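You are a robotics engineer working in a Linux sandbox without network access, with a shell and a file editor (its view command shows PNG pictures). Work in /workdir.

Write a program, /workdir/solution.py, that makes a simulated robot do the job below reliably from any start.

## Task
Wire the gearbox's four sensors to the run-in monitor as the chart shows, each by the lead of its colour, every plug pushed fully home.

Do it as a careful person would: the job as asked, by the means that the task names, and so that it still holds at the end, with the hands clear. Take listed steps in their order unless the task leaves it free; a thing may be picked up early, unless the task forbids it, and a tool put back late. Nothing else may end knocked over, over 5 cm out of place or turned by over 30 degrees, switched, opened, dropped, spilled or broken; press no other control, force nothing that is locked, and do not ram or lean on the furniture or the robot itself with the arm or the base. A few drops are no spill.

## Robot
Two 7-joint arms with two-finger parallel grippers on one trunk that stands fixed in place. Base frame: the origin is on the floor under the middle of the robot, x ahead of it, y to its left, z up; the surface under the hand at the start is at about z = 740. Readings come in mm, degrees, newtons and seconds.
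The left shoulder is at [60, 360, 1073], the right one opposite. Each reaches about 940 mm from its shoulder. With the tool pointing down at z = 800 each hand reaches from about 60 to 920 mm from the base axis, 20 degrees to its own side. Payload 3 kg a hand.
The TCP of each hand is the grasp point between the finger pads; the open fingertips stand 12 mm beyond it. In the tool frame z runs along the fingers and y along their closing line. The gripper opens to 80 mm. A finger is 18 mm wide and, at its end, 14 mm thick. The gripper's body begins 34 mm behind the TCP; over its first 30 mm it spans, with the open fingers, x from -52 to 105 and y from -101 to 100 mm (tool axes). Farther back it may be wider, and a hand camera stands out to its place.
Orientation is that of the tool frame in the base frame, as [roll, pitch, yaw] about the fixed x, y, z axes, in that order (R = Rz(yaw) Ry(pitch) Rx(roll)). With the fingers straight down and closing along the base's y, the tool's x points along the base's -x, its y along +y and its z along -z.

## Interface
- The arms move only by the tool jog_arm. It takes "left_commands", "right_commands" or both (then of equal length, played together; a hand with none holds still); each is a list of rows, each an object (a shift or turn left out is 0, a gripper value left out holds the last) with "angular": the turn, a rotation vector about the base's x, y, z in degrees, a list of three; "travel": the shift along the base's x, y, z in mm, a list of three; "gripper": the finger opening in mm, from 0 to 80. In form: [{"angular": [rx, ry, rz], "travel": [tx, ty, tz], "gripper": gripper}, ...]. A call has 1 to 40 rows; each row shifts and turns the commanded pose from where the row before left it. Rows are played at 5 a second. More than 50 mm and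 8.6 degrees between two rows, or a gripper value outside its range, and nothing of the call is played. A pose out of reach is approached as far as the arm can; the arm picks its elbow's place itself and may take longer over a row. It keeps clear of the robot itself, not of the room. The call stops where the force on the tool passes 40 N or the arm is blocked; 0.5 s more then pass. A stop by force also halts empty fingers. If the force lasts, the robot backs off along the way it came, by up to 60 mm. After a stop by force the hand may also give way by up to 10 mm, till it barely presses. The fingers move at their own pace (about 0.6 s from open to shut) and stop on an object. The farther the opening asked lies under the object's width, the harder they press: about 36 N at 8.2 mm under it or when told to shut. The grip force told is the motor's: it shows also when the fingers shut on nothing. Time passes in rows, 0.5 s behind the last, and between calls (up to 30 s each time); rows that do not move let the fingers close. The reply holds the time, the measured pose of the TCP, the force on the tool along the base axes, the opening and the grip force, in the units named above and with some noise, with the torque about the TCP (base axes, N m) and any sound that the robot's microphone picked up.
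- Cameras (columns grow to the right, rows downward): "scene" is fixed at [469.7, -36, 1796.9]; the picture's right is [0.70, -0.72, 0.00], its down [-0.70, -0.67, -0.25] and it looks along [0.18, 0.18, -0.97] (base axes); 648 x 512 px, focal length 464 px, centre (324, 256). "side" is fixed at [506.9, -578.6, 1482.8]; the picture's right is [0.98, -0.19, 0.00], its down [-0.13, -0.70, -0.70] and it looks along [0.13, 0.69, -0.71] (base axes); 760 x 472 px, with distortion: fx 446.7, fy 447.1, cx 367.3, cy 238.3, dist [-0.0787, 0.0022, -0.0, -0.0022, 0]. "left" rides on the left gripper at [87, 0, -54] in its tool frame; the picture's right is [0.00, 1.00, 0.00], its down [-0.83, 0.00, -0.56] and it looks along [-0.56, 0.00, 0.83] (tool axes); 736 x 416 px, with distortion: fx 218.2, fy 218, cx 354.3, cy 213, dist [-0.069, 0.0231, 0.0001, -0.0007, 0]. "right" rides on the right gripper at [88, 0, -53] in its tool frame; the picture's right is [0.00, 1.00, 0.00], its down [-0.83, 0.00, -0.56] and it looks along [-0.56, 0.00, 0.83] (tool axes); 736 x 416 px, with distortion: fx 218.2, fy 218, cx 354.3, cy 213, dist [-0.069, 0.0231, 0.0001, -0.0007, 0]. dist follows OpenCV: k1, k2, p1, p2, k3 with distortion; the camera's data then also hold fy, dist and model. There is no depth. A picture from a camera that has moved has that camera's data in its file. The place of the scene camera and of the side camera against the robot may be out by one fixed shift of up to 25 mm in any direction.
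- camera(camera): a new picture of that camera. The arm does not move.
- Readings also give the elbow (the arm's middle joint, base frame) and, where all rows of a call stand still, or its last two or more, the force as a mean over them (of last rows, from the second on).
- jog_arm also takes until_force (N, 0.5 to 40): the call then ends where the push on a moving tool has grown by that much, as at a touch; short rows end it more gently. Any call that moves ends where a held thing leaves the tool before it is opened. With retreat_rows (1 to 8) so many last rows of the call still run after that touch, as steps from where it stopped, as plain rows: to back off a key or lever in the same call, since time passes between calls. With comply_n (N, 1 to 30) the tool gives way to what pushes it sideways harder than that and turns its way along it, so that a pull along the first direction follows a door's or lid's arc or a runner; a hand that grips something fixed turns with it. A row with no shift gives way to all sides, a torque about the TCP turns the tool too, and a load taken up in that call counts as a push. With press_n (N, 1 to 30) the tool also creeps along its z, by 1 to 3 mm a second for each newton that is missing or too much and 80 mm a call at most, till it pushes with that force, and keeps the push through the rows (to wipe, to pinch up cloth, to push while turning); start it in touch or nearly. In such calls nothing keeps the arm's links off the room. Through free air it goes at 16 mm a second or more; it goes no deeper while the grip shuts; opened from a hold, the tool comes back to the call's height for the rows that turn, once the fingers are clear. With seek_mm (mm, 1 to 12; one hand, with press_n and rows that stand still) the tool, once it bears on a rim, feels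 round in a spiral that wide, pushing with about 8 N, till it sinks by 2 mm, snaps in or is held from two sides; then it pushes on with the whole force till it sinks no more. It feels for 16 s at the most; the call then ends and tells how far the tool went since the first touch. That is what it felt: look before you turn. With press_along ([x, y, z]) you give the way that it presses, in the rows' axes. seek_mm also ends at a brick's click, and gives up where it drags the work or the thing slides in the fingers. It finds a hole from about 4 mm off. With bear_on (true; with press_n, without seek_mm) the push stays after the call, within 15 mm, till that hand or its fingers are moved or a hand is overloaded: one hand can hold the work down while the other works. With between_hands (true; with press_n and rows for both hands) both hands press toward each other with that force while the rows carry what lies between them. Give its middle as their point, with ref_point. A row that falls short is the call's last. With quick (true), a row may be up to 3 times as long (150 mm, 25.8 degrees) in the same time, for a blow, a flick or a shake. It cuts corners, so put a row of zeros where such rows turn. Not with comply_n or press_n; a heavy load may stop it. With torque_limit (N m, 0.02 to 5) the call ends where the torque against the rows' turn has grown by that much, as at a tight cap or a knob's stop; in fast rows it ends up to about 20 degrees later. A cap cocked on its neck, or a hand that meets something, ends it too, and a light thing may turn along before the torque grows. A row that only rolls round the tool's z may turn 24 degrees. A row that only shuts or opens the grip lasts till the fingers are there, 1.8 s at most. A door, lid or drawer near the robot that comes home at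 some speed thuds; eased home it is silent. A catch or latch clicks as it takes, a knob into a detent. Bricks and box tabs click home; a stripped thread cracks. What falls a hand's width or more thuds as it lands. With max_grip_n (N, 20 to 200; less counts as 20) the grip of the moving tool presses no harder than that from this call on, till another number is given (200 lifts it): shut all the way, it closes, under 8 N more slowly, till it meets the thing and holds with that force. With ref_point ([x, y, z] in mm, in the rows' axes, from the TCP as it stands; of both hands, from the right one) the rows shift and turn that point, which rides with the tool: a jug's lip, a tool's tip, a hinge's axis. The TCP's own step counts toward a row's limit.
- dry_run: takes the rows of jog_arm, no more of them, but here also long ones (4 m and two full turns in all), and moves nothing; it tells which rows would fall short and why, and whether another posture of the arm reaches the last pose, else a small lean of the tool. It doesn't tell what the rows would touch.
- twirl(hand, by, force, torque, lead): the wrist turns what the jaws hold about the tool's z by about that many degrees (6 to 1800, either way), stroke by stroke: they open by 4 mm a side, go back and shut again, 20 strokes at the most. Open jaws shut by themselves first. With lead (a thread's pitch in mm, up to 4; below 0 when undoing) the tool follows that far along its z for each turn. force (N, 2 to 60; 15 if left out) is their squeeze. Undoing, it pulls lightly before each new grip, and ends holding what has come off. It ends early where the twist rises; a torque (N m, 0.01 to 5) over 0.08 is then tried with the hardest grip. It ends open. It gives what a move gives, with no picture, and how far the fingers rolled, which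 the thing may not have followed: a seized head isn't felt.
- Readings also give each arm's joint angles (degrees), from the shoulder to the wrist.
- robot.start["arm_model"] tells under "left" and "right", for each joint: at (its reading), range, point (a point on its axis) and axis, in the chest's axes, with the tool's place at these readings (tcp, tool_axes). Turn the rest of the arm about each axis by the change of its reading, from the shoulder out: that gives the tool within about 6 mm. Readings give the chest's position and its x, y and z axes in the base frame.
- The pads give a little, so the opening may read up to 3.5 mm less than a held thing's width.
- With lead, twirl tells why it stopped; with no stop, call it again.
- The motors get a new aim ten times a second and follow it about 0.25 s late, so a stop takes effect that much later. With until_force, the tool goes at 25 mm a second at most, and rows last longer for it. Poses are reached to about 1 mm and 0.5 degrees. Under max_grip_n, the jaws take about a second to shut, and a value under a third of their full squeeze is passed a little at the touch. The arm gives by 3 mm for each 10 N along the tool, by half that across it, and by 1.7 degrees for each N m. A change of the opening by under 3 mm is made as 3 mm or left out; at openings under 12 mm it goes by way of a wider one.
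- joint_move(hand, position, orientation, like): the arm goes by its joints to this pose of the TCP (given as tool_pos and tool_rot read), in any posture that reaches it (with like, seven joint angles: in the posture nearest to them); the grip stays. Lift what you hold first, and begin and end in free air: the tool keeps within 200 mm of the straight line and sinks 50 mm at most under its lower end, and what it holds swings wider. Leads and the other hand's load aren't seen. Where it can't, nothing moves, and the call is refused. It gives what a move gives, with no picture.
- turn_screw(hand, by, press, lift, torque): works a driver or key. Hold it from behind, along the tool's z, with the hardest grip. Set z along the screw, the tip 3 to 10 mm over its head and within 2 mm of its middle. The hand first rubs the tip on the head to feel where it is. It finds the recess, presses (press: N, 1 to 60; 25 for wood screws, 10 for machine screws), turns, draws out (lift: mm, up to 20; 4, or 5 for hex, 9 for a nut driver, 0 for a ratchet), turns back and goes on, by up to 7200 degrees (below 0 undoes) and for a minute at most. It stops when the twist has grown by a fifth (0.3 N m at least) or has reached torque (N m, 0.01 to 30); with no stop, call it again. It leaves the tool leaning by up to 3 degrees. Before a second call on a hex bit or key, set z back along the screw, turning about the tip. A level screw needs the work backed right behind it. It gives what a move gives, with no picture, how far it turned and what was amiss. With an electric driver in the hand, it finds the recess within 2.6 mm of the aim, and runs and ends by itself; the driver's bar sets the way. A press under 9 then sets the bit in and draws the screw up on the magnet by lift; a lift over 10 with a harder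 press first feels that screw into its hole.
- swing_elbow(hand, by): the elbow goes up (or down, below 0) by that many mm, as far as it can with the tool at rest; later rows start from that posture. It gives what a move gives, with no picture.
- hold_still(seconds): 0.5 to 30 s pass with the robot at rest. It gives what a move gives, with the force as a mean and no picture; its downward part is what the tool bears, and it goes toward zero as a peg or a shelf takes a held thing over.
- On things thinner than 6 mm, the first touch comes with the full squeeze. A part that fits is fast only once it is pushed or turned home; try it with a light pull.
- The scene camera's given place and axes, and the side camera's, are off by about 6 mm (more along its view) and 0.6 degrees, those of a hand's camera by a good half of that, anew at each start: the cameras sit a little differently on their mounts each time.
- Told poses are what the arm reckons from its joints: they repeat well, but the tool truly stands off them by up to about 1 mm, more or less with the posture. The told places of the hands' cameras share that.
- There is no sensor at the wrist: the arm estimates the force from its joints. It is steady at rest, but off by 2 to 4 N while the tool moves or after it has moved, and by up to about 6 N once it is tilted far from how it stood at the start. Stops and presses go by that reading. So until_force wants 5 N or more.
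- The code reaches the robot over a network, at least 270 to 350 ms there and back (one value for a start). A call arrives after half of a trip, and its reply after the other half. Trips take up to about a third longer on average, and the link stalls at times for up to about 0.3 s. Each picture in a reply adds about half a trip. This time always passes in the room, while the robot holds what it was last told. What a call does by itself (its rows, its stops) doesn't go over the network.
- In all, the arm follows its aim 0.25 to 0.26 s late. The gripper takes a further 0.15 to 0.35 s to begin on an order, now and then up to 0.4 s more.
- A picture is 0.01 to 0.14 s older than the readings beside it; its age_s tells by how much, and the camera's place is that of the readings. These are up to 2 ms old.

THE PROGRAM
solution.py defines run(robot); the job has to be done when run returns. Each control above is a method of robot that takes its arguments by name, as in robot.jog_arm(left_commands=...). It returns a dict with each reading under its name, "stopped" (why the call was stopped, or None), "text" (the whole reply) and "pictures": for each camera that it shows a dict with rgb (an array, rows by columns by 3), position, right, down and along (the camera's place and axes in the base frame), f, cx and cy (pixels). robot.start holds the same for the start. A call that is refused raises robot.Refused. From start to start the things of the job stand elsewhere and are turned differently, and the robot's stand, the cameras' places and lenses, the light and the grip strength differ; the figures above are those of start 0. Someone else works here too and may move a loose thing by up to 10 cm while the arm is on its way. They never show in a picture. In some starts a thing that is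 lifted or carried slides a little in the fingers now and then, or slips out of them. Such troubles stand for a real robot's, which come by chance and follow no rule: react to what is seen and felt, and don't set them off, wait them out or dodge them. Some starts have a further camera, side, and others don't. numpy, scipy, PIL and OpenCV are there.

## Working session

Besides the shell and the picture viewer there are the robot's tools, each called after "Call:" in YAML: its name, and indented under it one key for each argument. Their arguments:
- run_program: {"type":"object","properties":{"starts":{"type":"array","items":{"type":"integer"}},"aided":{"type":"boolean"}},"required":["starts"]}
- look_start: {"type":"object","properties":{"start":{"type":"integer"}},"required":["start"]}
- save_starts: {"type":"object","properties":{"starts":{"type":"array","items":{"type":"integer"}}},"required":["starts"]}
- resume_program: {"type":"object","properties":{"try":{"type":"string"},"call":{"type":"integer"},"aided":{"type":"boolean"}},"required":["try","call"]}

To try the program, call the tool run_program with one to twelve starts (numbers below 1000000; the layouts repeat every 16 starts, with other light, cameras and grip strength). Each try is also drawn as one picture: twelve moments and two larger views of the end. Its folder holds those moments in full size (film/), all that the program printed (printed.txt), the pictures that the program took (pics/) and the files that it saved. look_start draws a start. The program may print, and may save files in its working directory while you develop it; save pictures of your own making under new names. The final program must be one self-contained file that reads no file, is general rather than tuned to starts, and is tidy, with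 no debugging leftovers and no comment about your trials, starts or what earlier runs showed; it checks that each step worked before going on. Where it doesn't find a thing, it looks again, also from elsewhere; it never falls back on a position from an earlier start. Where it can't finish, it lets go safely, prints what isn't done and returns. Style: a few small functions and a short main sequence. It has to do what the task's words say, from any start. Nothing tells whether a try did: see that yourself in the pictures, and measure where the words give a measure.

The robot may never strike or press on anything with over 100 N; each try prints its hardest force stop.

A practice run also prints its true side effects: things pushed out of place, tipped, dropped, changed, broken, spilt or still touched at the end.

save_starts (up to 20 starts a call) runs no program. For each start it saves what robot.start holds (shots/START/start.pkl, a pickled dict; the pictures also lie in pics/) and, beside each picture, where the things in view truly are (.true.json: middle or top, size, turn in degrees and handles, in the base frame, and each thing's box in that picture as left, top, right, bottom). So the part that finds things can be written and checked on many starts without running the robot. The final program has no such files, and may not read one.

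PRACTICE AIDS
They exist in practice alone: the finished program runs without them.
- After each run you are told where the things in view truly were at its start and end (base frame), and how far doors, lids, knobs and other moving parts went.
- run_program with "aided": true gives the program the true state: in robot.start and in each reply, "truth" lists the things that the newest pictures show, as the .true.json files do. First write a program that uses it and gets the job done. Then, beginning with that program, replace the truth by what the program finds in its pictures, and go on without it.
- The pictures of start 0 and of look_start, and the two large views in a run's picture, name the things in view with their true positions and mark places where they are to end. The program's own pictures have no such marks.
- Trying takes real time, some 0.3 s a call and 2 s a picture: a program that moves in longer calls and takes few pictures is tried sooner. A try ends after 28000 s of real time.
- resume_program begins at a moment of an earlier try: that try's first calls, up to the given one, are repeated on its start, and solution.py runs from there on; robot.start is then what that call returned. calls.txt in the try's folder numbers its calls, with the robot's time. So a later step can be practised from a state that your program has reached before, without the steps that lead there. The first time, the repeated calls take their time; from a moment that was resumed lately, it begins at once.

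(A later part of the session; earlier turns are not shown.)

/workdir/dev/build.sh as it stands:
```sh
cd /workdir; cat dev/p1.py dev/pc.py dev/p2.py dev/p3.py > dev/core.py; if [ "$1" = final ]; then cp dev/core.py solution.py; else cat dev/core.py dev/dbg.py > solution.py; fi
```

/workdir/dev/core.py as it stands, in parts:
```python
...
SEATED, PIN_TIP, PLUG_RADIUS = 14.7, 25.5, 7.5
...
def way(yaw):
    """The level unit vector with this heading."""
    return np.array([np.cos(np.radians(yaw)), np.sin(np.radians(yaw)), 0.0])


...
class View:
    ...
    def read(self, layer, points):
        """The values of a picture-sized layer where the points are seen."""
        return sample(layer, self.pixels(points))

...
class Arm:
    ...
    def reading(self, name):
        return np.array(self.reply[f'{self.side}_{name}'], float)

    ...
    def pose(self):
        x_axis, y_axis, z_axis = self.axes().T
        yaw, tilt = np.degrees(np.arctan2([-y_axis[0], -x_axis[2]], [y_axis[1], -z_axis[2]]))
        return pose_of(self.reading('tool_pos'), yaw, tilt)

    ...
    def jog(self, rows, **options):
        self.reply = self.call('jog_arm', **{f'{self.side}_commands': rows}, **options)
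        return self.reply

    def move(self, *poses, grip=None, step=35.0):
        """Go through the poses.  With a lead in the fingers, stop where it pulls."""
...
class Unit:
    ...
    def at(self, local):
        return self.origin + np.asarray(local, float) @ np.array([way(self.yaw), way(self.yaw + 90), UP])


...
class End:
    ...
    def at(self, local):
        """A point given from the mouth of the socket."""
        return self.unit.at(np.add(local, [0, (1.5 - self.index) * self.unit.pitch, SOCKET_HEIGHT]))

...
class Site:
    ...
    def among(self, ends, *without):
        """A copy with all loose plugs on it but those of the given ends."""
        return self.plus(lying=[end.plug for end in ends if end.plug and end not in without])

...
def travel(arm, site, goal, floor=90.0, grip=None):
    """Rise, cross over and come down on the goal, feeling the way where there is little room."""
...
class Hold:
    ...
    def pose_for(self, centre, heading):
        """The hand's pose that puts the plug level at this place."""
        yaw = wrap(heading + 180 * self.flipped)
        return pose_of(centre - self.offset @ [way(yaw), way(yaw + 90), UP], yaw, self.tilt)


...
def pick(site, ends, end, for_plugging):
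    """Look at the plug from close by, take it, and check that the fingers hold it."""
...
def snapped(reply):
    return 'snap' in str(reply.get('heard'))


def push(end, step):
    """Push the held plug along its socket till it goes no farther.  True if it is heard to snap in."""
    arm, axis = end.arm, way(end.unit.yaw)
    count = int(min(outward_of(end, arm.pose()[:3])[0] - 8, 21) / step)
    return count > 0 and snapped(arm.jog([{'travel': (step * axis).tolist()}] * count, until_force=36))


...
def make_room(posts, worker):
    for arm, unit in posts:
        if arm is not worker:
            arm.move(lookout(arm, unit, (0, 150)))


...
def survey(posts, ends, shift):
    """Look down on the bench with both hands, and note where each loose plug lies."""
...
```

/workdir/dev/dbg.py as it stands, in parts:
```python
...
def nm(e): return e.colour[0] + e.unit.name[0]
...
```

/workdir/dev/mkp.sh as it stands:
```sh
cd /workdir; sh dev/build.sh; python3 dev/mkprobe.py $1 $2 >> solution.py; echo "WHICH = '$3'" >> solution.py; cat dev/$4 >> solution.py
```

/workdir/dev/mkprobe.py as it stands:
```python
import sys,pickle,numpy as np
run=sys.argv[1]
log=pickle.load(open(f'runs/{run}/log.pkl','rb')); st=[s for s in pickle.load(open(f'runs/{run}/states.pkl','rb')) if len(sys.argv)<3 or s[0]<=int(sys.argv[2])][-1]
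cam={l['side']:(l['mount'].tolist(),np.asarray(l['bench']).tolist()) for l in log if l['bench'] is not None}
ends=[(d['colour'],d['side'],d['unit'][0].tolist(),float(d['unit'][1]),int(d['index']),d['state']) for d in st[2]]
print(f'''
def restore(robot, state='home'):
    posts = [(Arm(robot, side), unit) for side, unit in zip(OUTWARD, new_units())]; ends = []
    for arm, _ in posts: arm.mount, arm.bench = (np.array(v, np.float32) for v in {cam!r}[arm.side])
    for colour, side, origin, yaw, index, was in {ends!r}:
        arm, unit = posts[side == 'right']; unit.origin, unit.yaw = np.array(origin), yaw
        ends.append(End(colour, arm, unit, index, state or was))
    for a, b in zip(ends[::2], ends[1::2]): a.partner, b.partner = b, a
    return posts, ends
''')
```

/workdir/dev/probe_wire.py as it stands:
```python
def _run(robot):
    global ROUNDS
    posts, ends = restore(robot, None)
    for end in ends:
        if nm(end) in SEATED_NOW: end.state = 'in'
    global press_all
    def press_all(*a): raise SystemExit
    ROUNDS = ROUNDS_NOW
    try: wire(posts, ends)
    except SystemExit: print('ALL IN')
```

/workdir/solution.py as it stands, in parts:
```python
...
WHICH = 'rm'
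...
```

Call:
resume_program:
  try: "051_start135"
  call: 373
  aided: true

```text
start 135: the program ran to its end; ended at 1022 s after 28 calls; force stops 4, the hardest at 45 N; side effects: none; picture: runs/052_start135/film.png
truly, at the start (base frame, mm): red lead middle [774.0, 85.0, 743.0]; red plug middle [752.0, 369.0, 747.0], turned 5.0 degrees; red plug middle [795.0, -199.0, 747.0], turned 5.0 degrees; blue lead middle [683.0, 98.0, 743.0]; blue plug middle [725.0, 376.0, 747.0], turned -10.0 degrees; blue plug middle [663.0, -185.0, 747.0], turned -5.0 degrees; yellow lead middle [694.0, 253.0, 743.0]; yellow plug middle [632.0, 530.0, 747.0], turned 13.0 degrees; yellow plug middle [757.0, -25.0, 747.0], turned 13.0 degrees; green lead middle [552.0, 232.0, 743.0]; green plug middle [495.0, 511.0, 747.0], turned 12.0 degrees; green plug middle [610.0, -46.0, 747.0], turned 12.0 degrees
truly, at the end (base frame, mm): red lead middle [606.0, 179.0, 748.0]; red plug middle [563.0, 441.0, 747.0], turned 1.0 degrees; red plug middle [636.0, -42.0, 753.0], turned 5.0 degrees; blue lead middle [647.0, 127.0, 743.0]; blue plug middle [604.0, 405.0, 747.0], turned 7.0 degrees; blue plug middle [665.0, -153.0, 747.0], turned -4.0 degrees; yellow lead middle [649.0, 160.0, 755.0]; yellow plug middle [629.0, 439.0, 747.0], turned 1.0 degrees; yellow plug middle [770.0, -38.0, 786.0], turned -93.0 degrees; green lead middle [636.0, 185.0, 759.0]; green plug middle [770.0, 260.0, 786.0], turned -87.0 degrees; green plug middle [769.0, 66.0, 785.0], turned 91.0 degrees
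before {'centre': [621.0, -32.0, 753.0], 'yaw': -5.0, 'tilt': 63, 'foot_top_z': [733.0, 774.0]}
over {'centre': [621.0, -32.0, 753.0], 'yaw': -5.0, 'tilt': 63, 'foot_top_z': [733.0, 774.0]}
6.837025462771629 [622.9 -30.  766.4 -63.   -0.1]
pressed {'centre': [623.0, -35.0, 747.0], 'yaw': 42.0, 'tilt': 90, 'foot_top_z': [737.0, 757.0]}
after {'centre': [627.0, -36.0, 752.0], 'yaw': 1.0, 'tilt': 67, 'foot_top_z': [733.0, 772.0]}
over {'centre': [627.0, -36.0, 752.0], 'yaw': 1.0, 'tilt': 67, 'foot_top_z': [733.0, 772.0]}
3.7130935306767507 [617.5 -20.4 763.2 -62.9   0.3]
pressed {'centre': [630.0, -41.0, 748.0], 'yaw': 45.0, 'tilt': 91, 'foot_top_z': [738.0, 757.0]}
after {'centre': [636.0, -42.0, 753.0], 'yaw': 5.0, 'tilt': 66, 'foot_top_z': [733.0, 772.0]}
```

```bash
cd /workdir; cat > dev/probe_rock.py <<'E'
def tell(robot, end, tag):
    r = robot.camera(camera=end.arm.side); ts = [t for t in r['truth'] if t['name'].startswith(end.colour + ' plug')]
    p = end.arm.pose()
    if not ts: return _print(tag, 'not in view')
    t = min(ts, key=lambda t: np.linalg.norm(t['centre'] - p[:3]))
    _print(tag, 'plug-tcp', t['centre'] - p[:3], 'plug-socket', t['centre'] - end.at([0, 0, 0]), 'tilt', t['tilt'], 'yaw', t['yaw'], 'tcp-socket', p - [*end.at([0, 0, 0]), 0, 0], end.arm.reading('wrist_force'), end.arm.reply.get('heard'), str(end.arm.reply['stopped'])[:60])
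def _run(robot):
    posts, ends = restore(robot, None)
    site = survey(posts, ends, (0, 0))
    end = [e for e in ends if nm(e) == WHICH][0]; arm = end.arm
    make_room(posts, arm)
    hold = pick(site, ends, end, True); tell(robot, end, 'held')
    axis = way(end.unit.yaw)
    ready = hold.pose_for(end.at([-PIN_TIP - 20, 0, 0.5]), end.unit.yaw)
    travel(arm, site.among(ends, end), ready - [*(25 * axis), 0, 0])
    arm.move(ready); arm.move(ready); tell(robot, end, 'ready')
    arm.jog([{}] * 5, press_n=30, seek_mm=3, press_along=axis.tolist()); tell(robot, end, 'seek')
    for dz in (-1, -1, -1, -1, 1, 1, 1, 1, 1, 1):
        r = arm.jog([{'travel': [0, 0, dz * 0.5]}] * 10, press_n=15, press_along=axis.tolist()); tell(robot, end, f'rock{dz}')
        if snapped(r): break
E
sh dev/mkp.sh 051_start135 34 rm probe_rock.py
```

```text
(no output)
```

Call:
resume_program:
  try: "051_start135"
  call: 373
  aided: true

```text
start 135: the program ran to its end; ended at 1070 s after 47 calls; force stops 0; side effects: mw red lead b is still touched; picture: runs/053_start135/film.png
truly, at the start (base frame, mm): red lead middle [774.0, 85.0, 743.0]; red plug middle [752.0, 369.0, 747.0], turned 5.0 degrees; red plug middle [795.0, -199.0, 747.0], turned 5.0 degrees; blue lead middle [683.0, 98.0, 743.0]; blue plug middle [725.0, 376.0, 747.0], turned -10.0 degrees; blue plug middle [663.0, -185.0, 747.0], turned -5.0 degrees; yellow lead middle [694.0, 253.0, 743.0]; yellow plug middle [632.0, 530.0, 747.0], turned 13.0 degrees; yellow plug middle [757.0, -25.0, 747.0], turned 13.0 degrees; green lead middle [552.0, 232.0, 743.0]; green plug middle [495.0, 511.0, 747.0], turned 12.0 degrees; green plug middle [610.0, -46.0, 747.0], turned 12.0 degrees
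truly, at the end (base frame, mm): red lead middle [628.0, 180.0, 763.0]; red plug middle [569.0, 442.0, 747.0], turned 2.0 degrees; red plug middle [766.0, 13.0, 806.0], turned 32.0 degrees; blue lead middle [647.0, 127.0, 743.0]; blue plug middle [604.0, 405.0, 747.0], turned 7.0 degrees; blue plug middle [665.0, -153.0, 747.0], turned -4.0 degrees; yellow lead middle [668.0, 167.0, 761.0]; yellow plug middle [630.0, 441.0, 747.0], turned 1.0 degrees; yellow plug middle [770.0, -38.0, 786.0], turned -93.0 degrees; green lead middle [636.0, 185.0, 761.0]; green plug middle [770.0, 260.0, 786.0], turned -87.0 degrees; green plug middle [769.0, 66.0, 785.0], turned 91.0 degrees
held plug-tcp [ 2.7 -7.2 -3.2] plug-socket [-163.9  -46.8  -32.7] tilt 63 yaw -12.0 tcp-socket [-166.6  -39.6  -29.5  -65.2   29.8] [ 0.8 -1.3  1.8] None None
ready plug-tcp [ 7.6  0.2 -3.4] plug-socket [-48.9   1.2   5.3] tilt 63 yaw 53.0 tcp-socket [-56.5   1.    8.7   0.3  29.7] [ 2.1 -0.7 -0.4] None None
seek plug-tcp [ 6.2 -0.2 -5.3] plug-socket [-19.9  -0.8  14.3] tilt 55 yaw 40.0 tcp-socket [-26.1  -0.6  19.6   0.7  25.7] [1.1 0.5 1. ] None stopped in row 5 (right hand): it sank and bears again, or i
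rock-1 plug-tcp [ 6.8  0.4 -5. ] plug-socket [-18.9   0.2  14.3] tilt 54 yaw 39.0 tcp-socket [-25.7  -0.2  19.3   0.5  25.7] [-15.7  -4.5   9.6] None None
rock-1 plug-tcp [ 6.3  0.2 -5.1] plug-socket [-18.9   0.2  13.3] tilt 55 yaw 39.0 tcp-socket [-25.2   0.   18.4   0.4  26.2] [-15.2  -5.7  15.3] None None
rock-1 plug-tcp [ 6.3  0.1 -4.7] plug-socket [-18.9   0.2  13.3] tilt 56 yaw 40.0 tcp-socket [-25.2   0.1  18.    0.3  26.7] [-15.8  -7.8  21.3] None None
rock-1 plug-tcp [ 4.4  0.1 -2.9] plug-socket [-21.9   0.2   4.3] tilt 80 yaw 66.0 tcp-socket [-26.3   0.1   7.2   0.3  26.8] [-8.8 -5.5 15.4] None None
rock1 plug-tcp [ 4.  -0.1 -2.4] plug-socket [-21.9   0.2   4.3] tilt 80 yaw 67.0 tcp-socket [-25.9   0.3   6.7   0.4  26.8] [-14.3  -4.5   8.6] None None
rock1 plug-tcp [ 4.  -0.2 -2.4] plug-socket [-21.9   0.2   4.3] tilt 80 yaw 67.0 tcp-socket [-25.9   0.4   6.7   0.3  26.8] [-13.3  -4.1   2.1] None None
rock1 plug-tcp [ 4.1 -0.1 -2.5] plug-socket [-21.9   0.2   4.3] tilt 80 yaw 67.0 tcp-socket [-26.    0.3   6.8   0.3  26.7] [-15.2  -1.6  -5.4] None None
rock1 plug-tcp [ 4.9  0.  -2.9] plug-socket [-21.9   0.2   4.3] tilt 80 yaw 66.0 tcp-socket [-26.8   0.2   7.2   0.3  26.2] [-16.   -0.6 -11.3] None None
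rock1 plug-tcp [ 4.6  0.  -2.8] plug-socket [-22.9   0.2   5.3] tilt 79 yaw 65.0 tcp-socket [-27.5   0.2   8.1   0.3  25.5] [-15.2   0.1 -18. ] None None
rock1 plug-tcp [ 0.9 -0.2 -7.9] plug-socket [-18.9  -0.8  20.3] tilt 47 yaw 32.0 tcp-socket [-19.8  -0.6  28.2   0.5  25.4] [-3.8 -2.9  2.3] None None
```

```bash
cd /workdir; python3 - <<'E'
s=open('dev/probe_rock.py').read()
a=s.index("    arm.jog([{}] * 5, press_n=30")
s=s[:a]+'''    for spiral in (3, 9):
        arm.move(ready); arm.move(ready)
        r = arm.jog([{}] * 5, press_n=30 if spiral == 3 else 15, seek_mm=spiral, press_along=axis.tolist()); tell(robot, end, 'seek')
        if snapped(r): return
        for below in (0, 3.5, 7):
            for _ in range(5):
                rise = ready[2] - below - arm.pose()[2]
                if abs(rise) < 1.2: break
                r = arm.jog([{'travel': [0, 0, np.clip(1.5 * rise, -12, 12) / 10]}] * 10, press_n=15, press_along=axis.tolist()); tell(robot, end, f' rock{below}')
                if snapped(r): return
            ok = push(end, 1.5); tell(robot, end, 'push')
            if ok: return
        arm.jog([{'travel': (-4 * axis).tolist()}] * 7)
'''
open('dev/probe_rock.py','w').write(s)
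E
sh dev/mkp.sh 051_start135 34 rm probe_rock.py
```

```text
(no output)
```

Call:
resume_program:
  try: "051_start135"
  call: 373
  aided: true

```text
start 135: the program ran to its end; ended at 1052 s after 35 calls; force stops 1, the hardest at 41 N; side effects: mw red lead b is still touched; picture: runs/054_start135/film.png
truly, at the start (base frame, mm): red lead middle [774.0, 85.0, 743.0]; red plug middle [752.0, 369.0, 747.0], turned 5.0 degrees; red plug middle [795.0, -199.0, 747.0], turned 5.0 degrees; blue lead middle [683.0, 98.0, 743.0]; blue plug middle [725.0, 376.0, 747.0], turned -10.0 degrees; blue plug middle [663.0, -185.0, 747.0], turned -5.0 degrees; yellow lead middle [694.0, 253.0, 743.0]; yellow plug middle [632.0, 530.0, 747.0], turned 13.0 degrees; yellow plug middle [757.0, -25.0, 747.0], turned 13.0 degrees; green lead middle [552.0, 232.0, 743.0]; green plug middle [495.0, 511.0, 747.0], turned 12.0 degrees; green plug middle [610.0, -46.0, 747.0], turned 12.0 degrees
truly, at the end (base frame, mm): red lead middle [622.0, 181.0, 752.0]; red plug middle [563.0, 443.0, 747.0], turned 2.0 degrees; red plug middle [769.0, 14.0, 787.0], turned 82.0 degrees; blue lead middle [647.0, 127.0, 743.0]; blue plug middle [604.0, 405.0, 747.0], turned 7.0 degrees; blue plug middle [665.0, -153.0, 747.0], turned -4.0 degrees; yellow lead middle [665.0, 164.0, 757.0]; yellow plug middle [629.0, 440.0, 747.0], turned 1.0 degrees; yellow plug middle [770.0, -38.0, 786.0], turned -93.0 degrees; green lead middle [636.0, 184.0, 758.0]; green plug middle [770.0, 260.0, 786.0], turned -87.0 degrees; green plug middle [769.0, 66.0, 785.0], turned 91.0 degrees
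held plug-tcp [ 6.8 -5.7 -3.6] plug-socket [-163.9  -49.8  -32.7] tilt 66 yaw 5.0 tcp-socket [-170.7  -44.1  -29.1  -40.3   29.9] [ 1.4 -1.7  2.6] None None
ready plug-tcp [ 9.5  0.4 -3.9] plug-socket [-46.9   0.2   5.3] tilt 66 yaw 46.0 tcp-socket [-56.4  -0.2   9.2   0.3  30. ] [ 2.5 -1.3  1.5] None None
seek plug-tcp [ 8.8 -0.1 -3.7] plug-socket [-20.9   0.2  10.3] tilt 65 yaw 43.0 tcp-socket [-29.7   0.3  14.   -0.6  28.6] [ 0.  -1.7  1.4] None stopped in row 5 (right hand): it sank and bears again, or i
 rock0 plug-tcp [ 9.5 -0.5 -3.3] plug-socket [-19.9   0.2  10.3] tilt 65 yaw 43.0 tcp-socket [-29.4   0.7  13.6  -0.8  28.9] [-14.1  -5.9  11.4] None None
 rock0 plug-tcp [ 8.6  0.4 -2.9] plug-socket [-20.9   1.2   5.3] tilt 77 yaw 59.0 tcp-socket [-29.5   0.8   8.2  -0.8  29.2] [-14.3  -7.6  15.7] None None
push plug-tcp [ 7.  -0.4 -1. ] plug-socket [-15.9   0.2   1.3] tilt 87 yaw 82.0 tcp-socket [-22.9   0.6   2.3  -0.7  29.6] [-6.3 -4.2  3. ] snap stopped in row 10 (right hand): the force on the tool passed
```

```bash
cd /workdir; sh dev/mkp.sh 035_start93 55 bm probe_rock.py
```

```text
(no output)
```

Call:
resume_program:
  try: "035_start93"
  call: 419
  aided: true

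```text
start 93: the program ran to its end; ended at 1310 s after 62 calls; force stops 10, the hardest at 43 N; side effects: mw blue lead b is still touched; picture: runs/055_start93/film.png
truly, at the start (base frame, mm): red lead middle [576.0, -119.0, 743.0]; red plug middle [550.0, 164.0, 747.0], turned 6.0 degrees; red plug middle [602.0, -403.0, 747.0], turned 6.0 degrees; blue lead middle [677.0, 98.0, 743.0]; blue plug middle [693.0, 383.0, 747.0], turned -6.0 degrees; blue plug middle [664.0, -186.0, 747.0], turned -2.0 degrees; yellow lead middle [634.0, -113.0, 743.0]; yellow plug middle [658.0, 161.0, 747.0], turned -21.0 degrees; yellow plug middle [649.0, -394.0, 747.0], turned 3.0 degrees; green lead middle [605.0, -28.0, 743.0]; green plug middle [605.0, 253.0, 747.0], turned -8.0 degrees; green plug middle [615.0, -311.0, 747.0], turned 1.0 degrees
truly, at the end (base frame, mm): red lead middle [572.0, 21.0, 758.0]; red plug middle [669.0, 239.0, 786.0], turned -87.0 degrees; red plug middle [669.0, -186.0, 785.0], turned 93.0 degrees; blue lead middle [569.0, 67.0, 761.0]; blue plug middle [670.0, 180.0, 786.0], turned 89.0 degrees; blue plug middle [640.0, -81.0, 782.0], turned 108.0 degrees; yellow lead middle [569.0, -85.0, 757.0]; yellow plug middle [670.0, 120.0, 786.0], turned -89.0 degrees; yellow plug middle [670.0, -238.0, 786.0], turned 93.0 degrees; green lead middle [566.0, -50.0, 752.0]; green plug middle [670.0, 60.0, 786.0], turned -90.0 degrees; green plug middle [575.0, -314.0, 747.0], turned -170.0 degrees
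.9  -0.8   6.8  -0.5  29.7] [-9.4 -1.2  3.9] None None
 rock0 plug-tcp [ 5.  -0.7 -6.5] plug-socket [-24.9  -1.    2. ] tilt 104 yaw 96.0 tcp-socket [-29.9  -0.3   8.5  -0.5  29.1] [-14.8  -1.1  -2.3] None None
 rock0 plug-tcp [ 4.9 -0.2 -6.1] plug-socket [-24.9   0.    5. ] tilt 104 yaw 96.0 tcp-socket [-29.8   0.2  11.1  -0.4  29.1] [-16.4  -1.8  -1.8] None None
push plug-tcp [ 4.8  0.3 -6.5] plug-socket [-24.9   0.    4. ] tilt 105 yaw 96.0 tcp-socket [-29.7  -0.3  10.5  -0.6  28.9] [-5.4 -1.6  3.2] None stopped in row 7 (right hand): the force on the tool passed 
 rock3.5 plug-tcp [ 4.8 -0.3 -6.7] plug-socket [-24.9   1.   -1. ] tilt 105 yaw 97.0 tcp-socket [-29.7   1.3   5.7  -0.4  29.1] [-16.   -2.9   6.7] None None
push plug-tcp [ 1.5  0.1 -5.4] plug-socket [-21.9   1.   -8. ] tilt 123 yaw 103.0 tcp-socket [-23.4   0.9  -2.6  -0.2  29.2] [-6.5 -0.8  1. ] None stopped in row 12 (right hand): the force on the tool passed
 rock7 plug-tcp [ 1.7  0.2 -5.6] plug-socket [-21.9   2.   -2. ] tilt 123 yaw 103.0 tcp-socket [-23.6   1.8   3.6  -0.2  29. ] [-14.5   1.5  -6.4] None None
push plug-tcp [ 0.9  0.  -5.3] plug-socket [-21.9   2.   -2. ] tilt 127 yaw 104.0 tcp-socket [-22.8   2.    3.3  -0.2  29.9] [-0.6  0.2 -1.1] None stopped in row 8 (right hand): the force on the tool passed 
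seek plug-tcp [ 1.5  0.4 -6. ] plug-socket [-20.9  -1.   11. ] tilt 127 yaw 104.0 tcp-socket [-22.4  -1.4  17.   -0.1  29.7] [-6.9  1.7  0.9] None None
 rock0 plug-tcp [ 1.3 -0.4 -6. ] plug-socket [-20.9  -1.    4. ] tilt 127 yaw 104.0 tcp-socket [-22.2  -0.6  10.   -0.1  30.3] [-16.1  -0.9   6.1] None None
push plug-tcp [ 1.3  0.6 -6.2] plug-socket [-19.9   0.    1. ] tilt 131 yaw 106.0 tcp-socket [-21.2  -0.6   7.2  -0.3  31.3] [-1.7 -0.4  0.3] None stopped in row 7 (right hand): the force on the tool passed 
push plug-tcp [ 1.1  0.1 -5.5] plug-socket [-18.9   0.    0. ] tilt 135 yaw 107.0 tcp-socket [-20.   -0.1   5.5  -0.3  32.3] [-34.1  -6.7   4.2] None None
 rock7 plug-tcp [ 0.5  0.5 -5.7] plug-socket [-18.9   1.   -1. ] tilt 136 yaw 107.0 tcp-socket [-19.4   0.5   4.7  -0.1  32.7] [-14.8  -2.    3.7] None None
 rock7 plug-tcp [ 0.6  0.2 -5.3] plug-socket [-18.9   1.   -1. ] tilt 136 yaw 107.0 tcp-socket [-19.5   0.8   4.3  -0.2  32.6] [-15.1  -0.9   5.7] None None
push plug-tcp [ 1.1 -0.1 -5. ] plug-socket [-17.9   1.   -4. ] tilt 140 yaw 108.0 tcp-socket [-19.    1.1   1.   -0.2  33.9] [-2.1  1.3 -1.2] None stopped in row 7 (right hand): the force on the tool passed
```

```bash
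cd /workdir; cut -c1-175 runs/055_start93/printed.txt | head -14
```

```text
held plug-tcp [ 0.8 -7.2 -6.2] plug-socket [-186.9 -164.   -34. ] tilt 105 yaw 27.0 tcp-socket [-187.7 -156.8  -27.8  -70.7   30.2] [-2.6 -0.3  6.5] None None
ready plug-tcp [ 5.3  0.3 -6.2] plug-socket [-50.9   1.    4. ] tilt 105 yaw 97.0 tcp-socket [-56.2   0.7  10.2  -0.1  30. ] [-0.9  0.3  1.8] None None
seek plug-tcp [ 5.  -0.2 -6.8] plug-socket [-24.9  -1.    0. ] tilt 105 yaw 97.0 tcp-socket [-29.9  -0.8   6.8  -0.5  29.7] [-9.4 -1.2  3.9] None None
 rock0 plug-tcp [ 5.  -0.7 -6.5] plug-socket [-24.9  -1.    2. ] tilt 104 yaw 96.0 tcp-socket [-29.9  -0.3   8.5  -0.5  29.1] [-14.8  -1.1  -2.3] None None
 rock0 plug-tcp [ 4.9 -0.2 -6.1] plug-socket [-24.9   0.    5. ] tilt 104 yaw 96.0 tcp-socket [-29.8   0.2  11.1  -0.4  29.1] [-16.4  -1.8  -1.8] None None
push plug-tcp [ 4.8  0.3 -6.5] plug-socket [-24.9   0.    4. ] tilt 105 yaw 96.0 tcp-socket [-29.7  -0.3  10.5  -0.6  28.9] [-5.4 -1.6  3.2] None stopped in row 7 (right hand)
 rock3.5 plug-tcp [ 4.8 -0.3 -6.7] plug-socket [-24.9   1.   -1. ] tilt 105 yaw 97.0 tcp-socket [-29.7   1.3   5.7  -0.4  29.1] [-16.   -2.9   6.7] None None
push plug-tcp [ 1.5  0.1 -5.4] plug-socket [-21.9   1.   -8. ] tilt 123 yaw 103.0 tcp-socket [-23.4   0.9  -2.6  -0.2  29.2] [-6.5 -0.8  1. ] None stopped in row 12 (right han
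 rock7 plug-tcp [ 1.7  0.2 -5.6] plug-socket [-21.9   2.   -2. ] tilt 123 yaw 103.0 tcp-socket [-23.6   1.8   3.6  -0.2  29. ] [-14.5   1.5  -6.4] None None
push plug-tcp [ 0.9  0.  -5.3] plug-socket [-21.9   2.   -2. ] tilt 127 yaw 104.0 tcp-socket [-22.8   2.    3.3  -0.2  29.9] [-0.6  0.2 -1.1] None stopped in row 8 (right hand
seek plug-tcp [ 1.5  0.4 -6. ] plug-socket [-20.9  -1.   11. ] tilt 127 yaw 104.0 tcp-socket [-22.4  -1.4  17.   -0.1  29.7] [-6.9  1.7  0.9] None None
 rock0 plug-tcp [ 1.3 -0.4 -6. ] plug-socket [-20.9  -1.    4. ] tilt 127 yaw 104.0 tcp-socket [-22.2  -0.6  10.   -0.1  30.3] [-16.1  -0.9   6.1] None None
push plug-tcp [ 1.3  0.6 -6.2] plug-socket [-19.9   0.    1. ] tilt 131 yaw 106.0 tcp-socket [-21.2  -0.6   7.2  -0.3  31.3] [-1.7 -0.4  0.3] None stopped in row 7 (right hand
push plug-tcp [ 1.1  0.1 -5.5] plug-socket [-18.9   0.    0. ] tilt 135 yaw 107.0 tcp-socket [-20.   -0.1   5.5  -0.3  32.3] [-34.1  -6.7   4.2] None None
```

```bash
cd /workdir; ls; ls dev; wc -l dev/p*.py; cat dev/build.sh; cat dev/mkwire.sh
```

```text
dev
pics
runs
shots
solution.py
start0
v
RIG.pkl
ba0.pkl
bak
bak2
base.py
build.sh
core.py
dbg.py
det.sh
final_v1.py
final_v2.py
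geo.py
mkp.sh
mkprobe.py
mkwire.sh
mont.py
old_p1.py
old_p2.py
old_p3.py
overviews.pkl
p1.py
p2.py
p3.py
pc.py
pitch.pkl
probe_drag.py
probe_flat.py
probe_pitch.py
probe_posture.py
probe_press.py
probe_rock.py
probe_side.py
probe_wire.py
rig.pkl
seq.py
show.py
t1.py
t10.py
t11.py
t12.py
t13.py
t14.py
t15.py
t16.py
t17.py
t18.py
t19.py
t2.py
t20.py
t21.py
t22.py
t23.py
t24.py
t25.py
t26.py
t27.py
t28.py
t3.py
t30.py
t31.py
t32.py
t33.py
t34.py
t4.py
t5.py
t6.py
t7.py
t8.py
t9.py
tail1.py
top.py
   406 dev/p1.py
   258 dev/p2.py
   591 dev/p3.py
    35 dev/pc.py
     9 dev/probe_drag.py
    19 dev/probe_flat.py
    23 dev/probe_pitch.py
  1210 dev/probe_posture.py
    21 dev/probe_press.py
    29 dev/probe_rock.py
    22 dev/probe_side.py
    10 dev/probe_wire.py
  2633 total
cd /workdir; cat dev/p1.py dev/pc.py dev/p2.py dev/p3.py > dev/core.py; if [ "$1" = final ]; then cp dev/core.py solution.py; else cat dev/core.py dev/dbg.py > solution.py; fi
cd /workdir; sh dev/build.sh; python3 dev/mkprobe.py $1 $2 >> solution.py; echo "SEATED_NOW = '$3'.split()" >> solution.py; echo "ROUNDS_NOW = ${4:-14}" >> solution.py; cat dev/probe_wire.py >> solution.py
```

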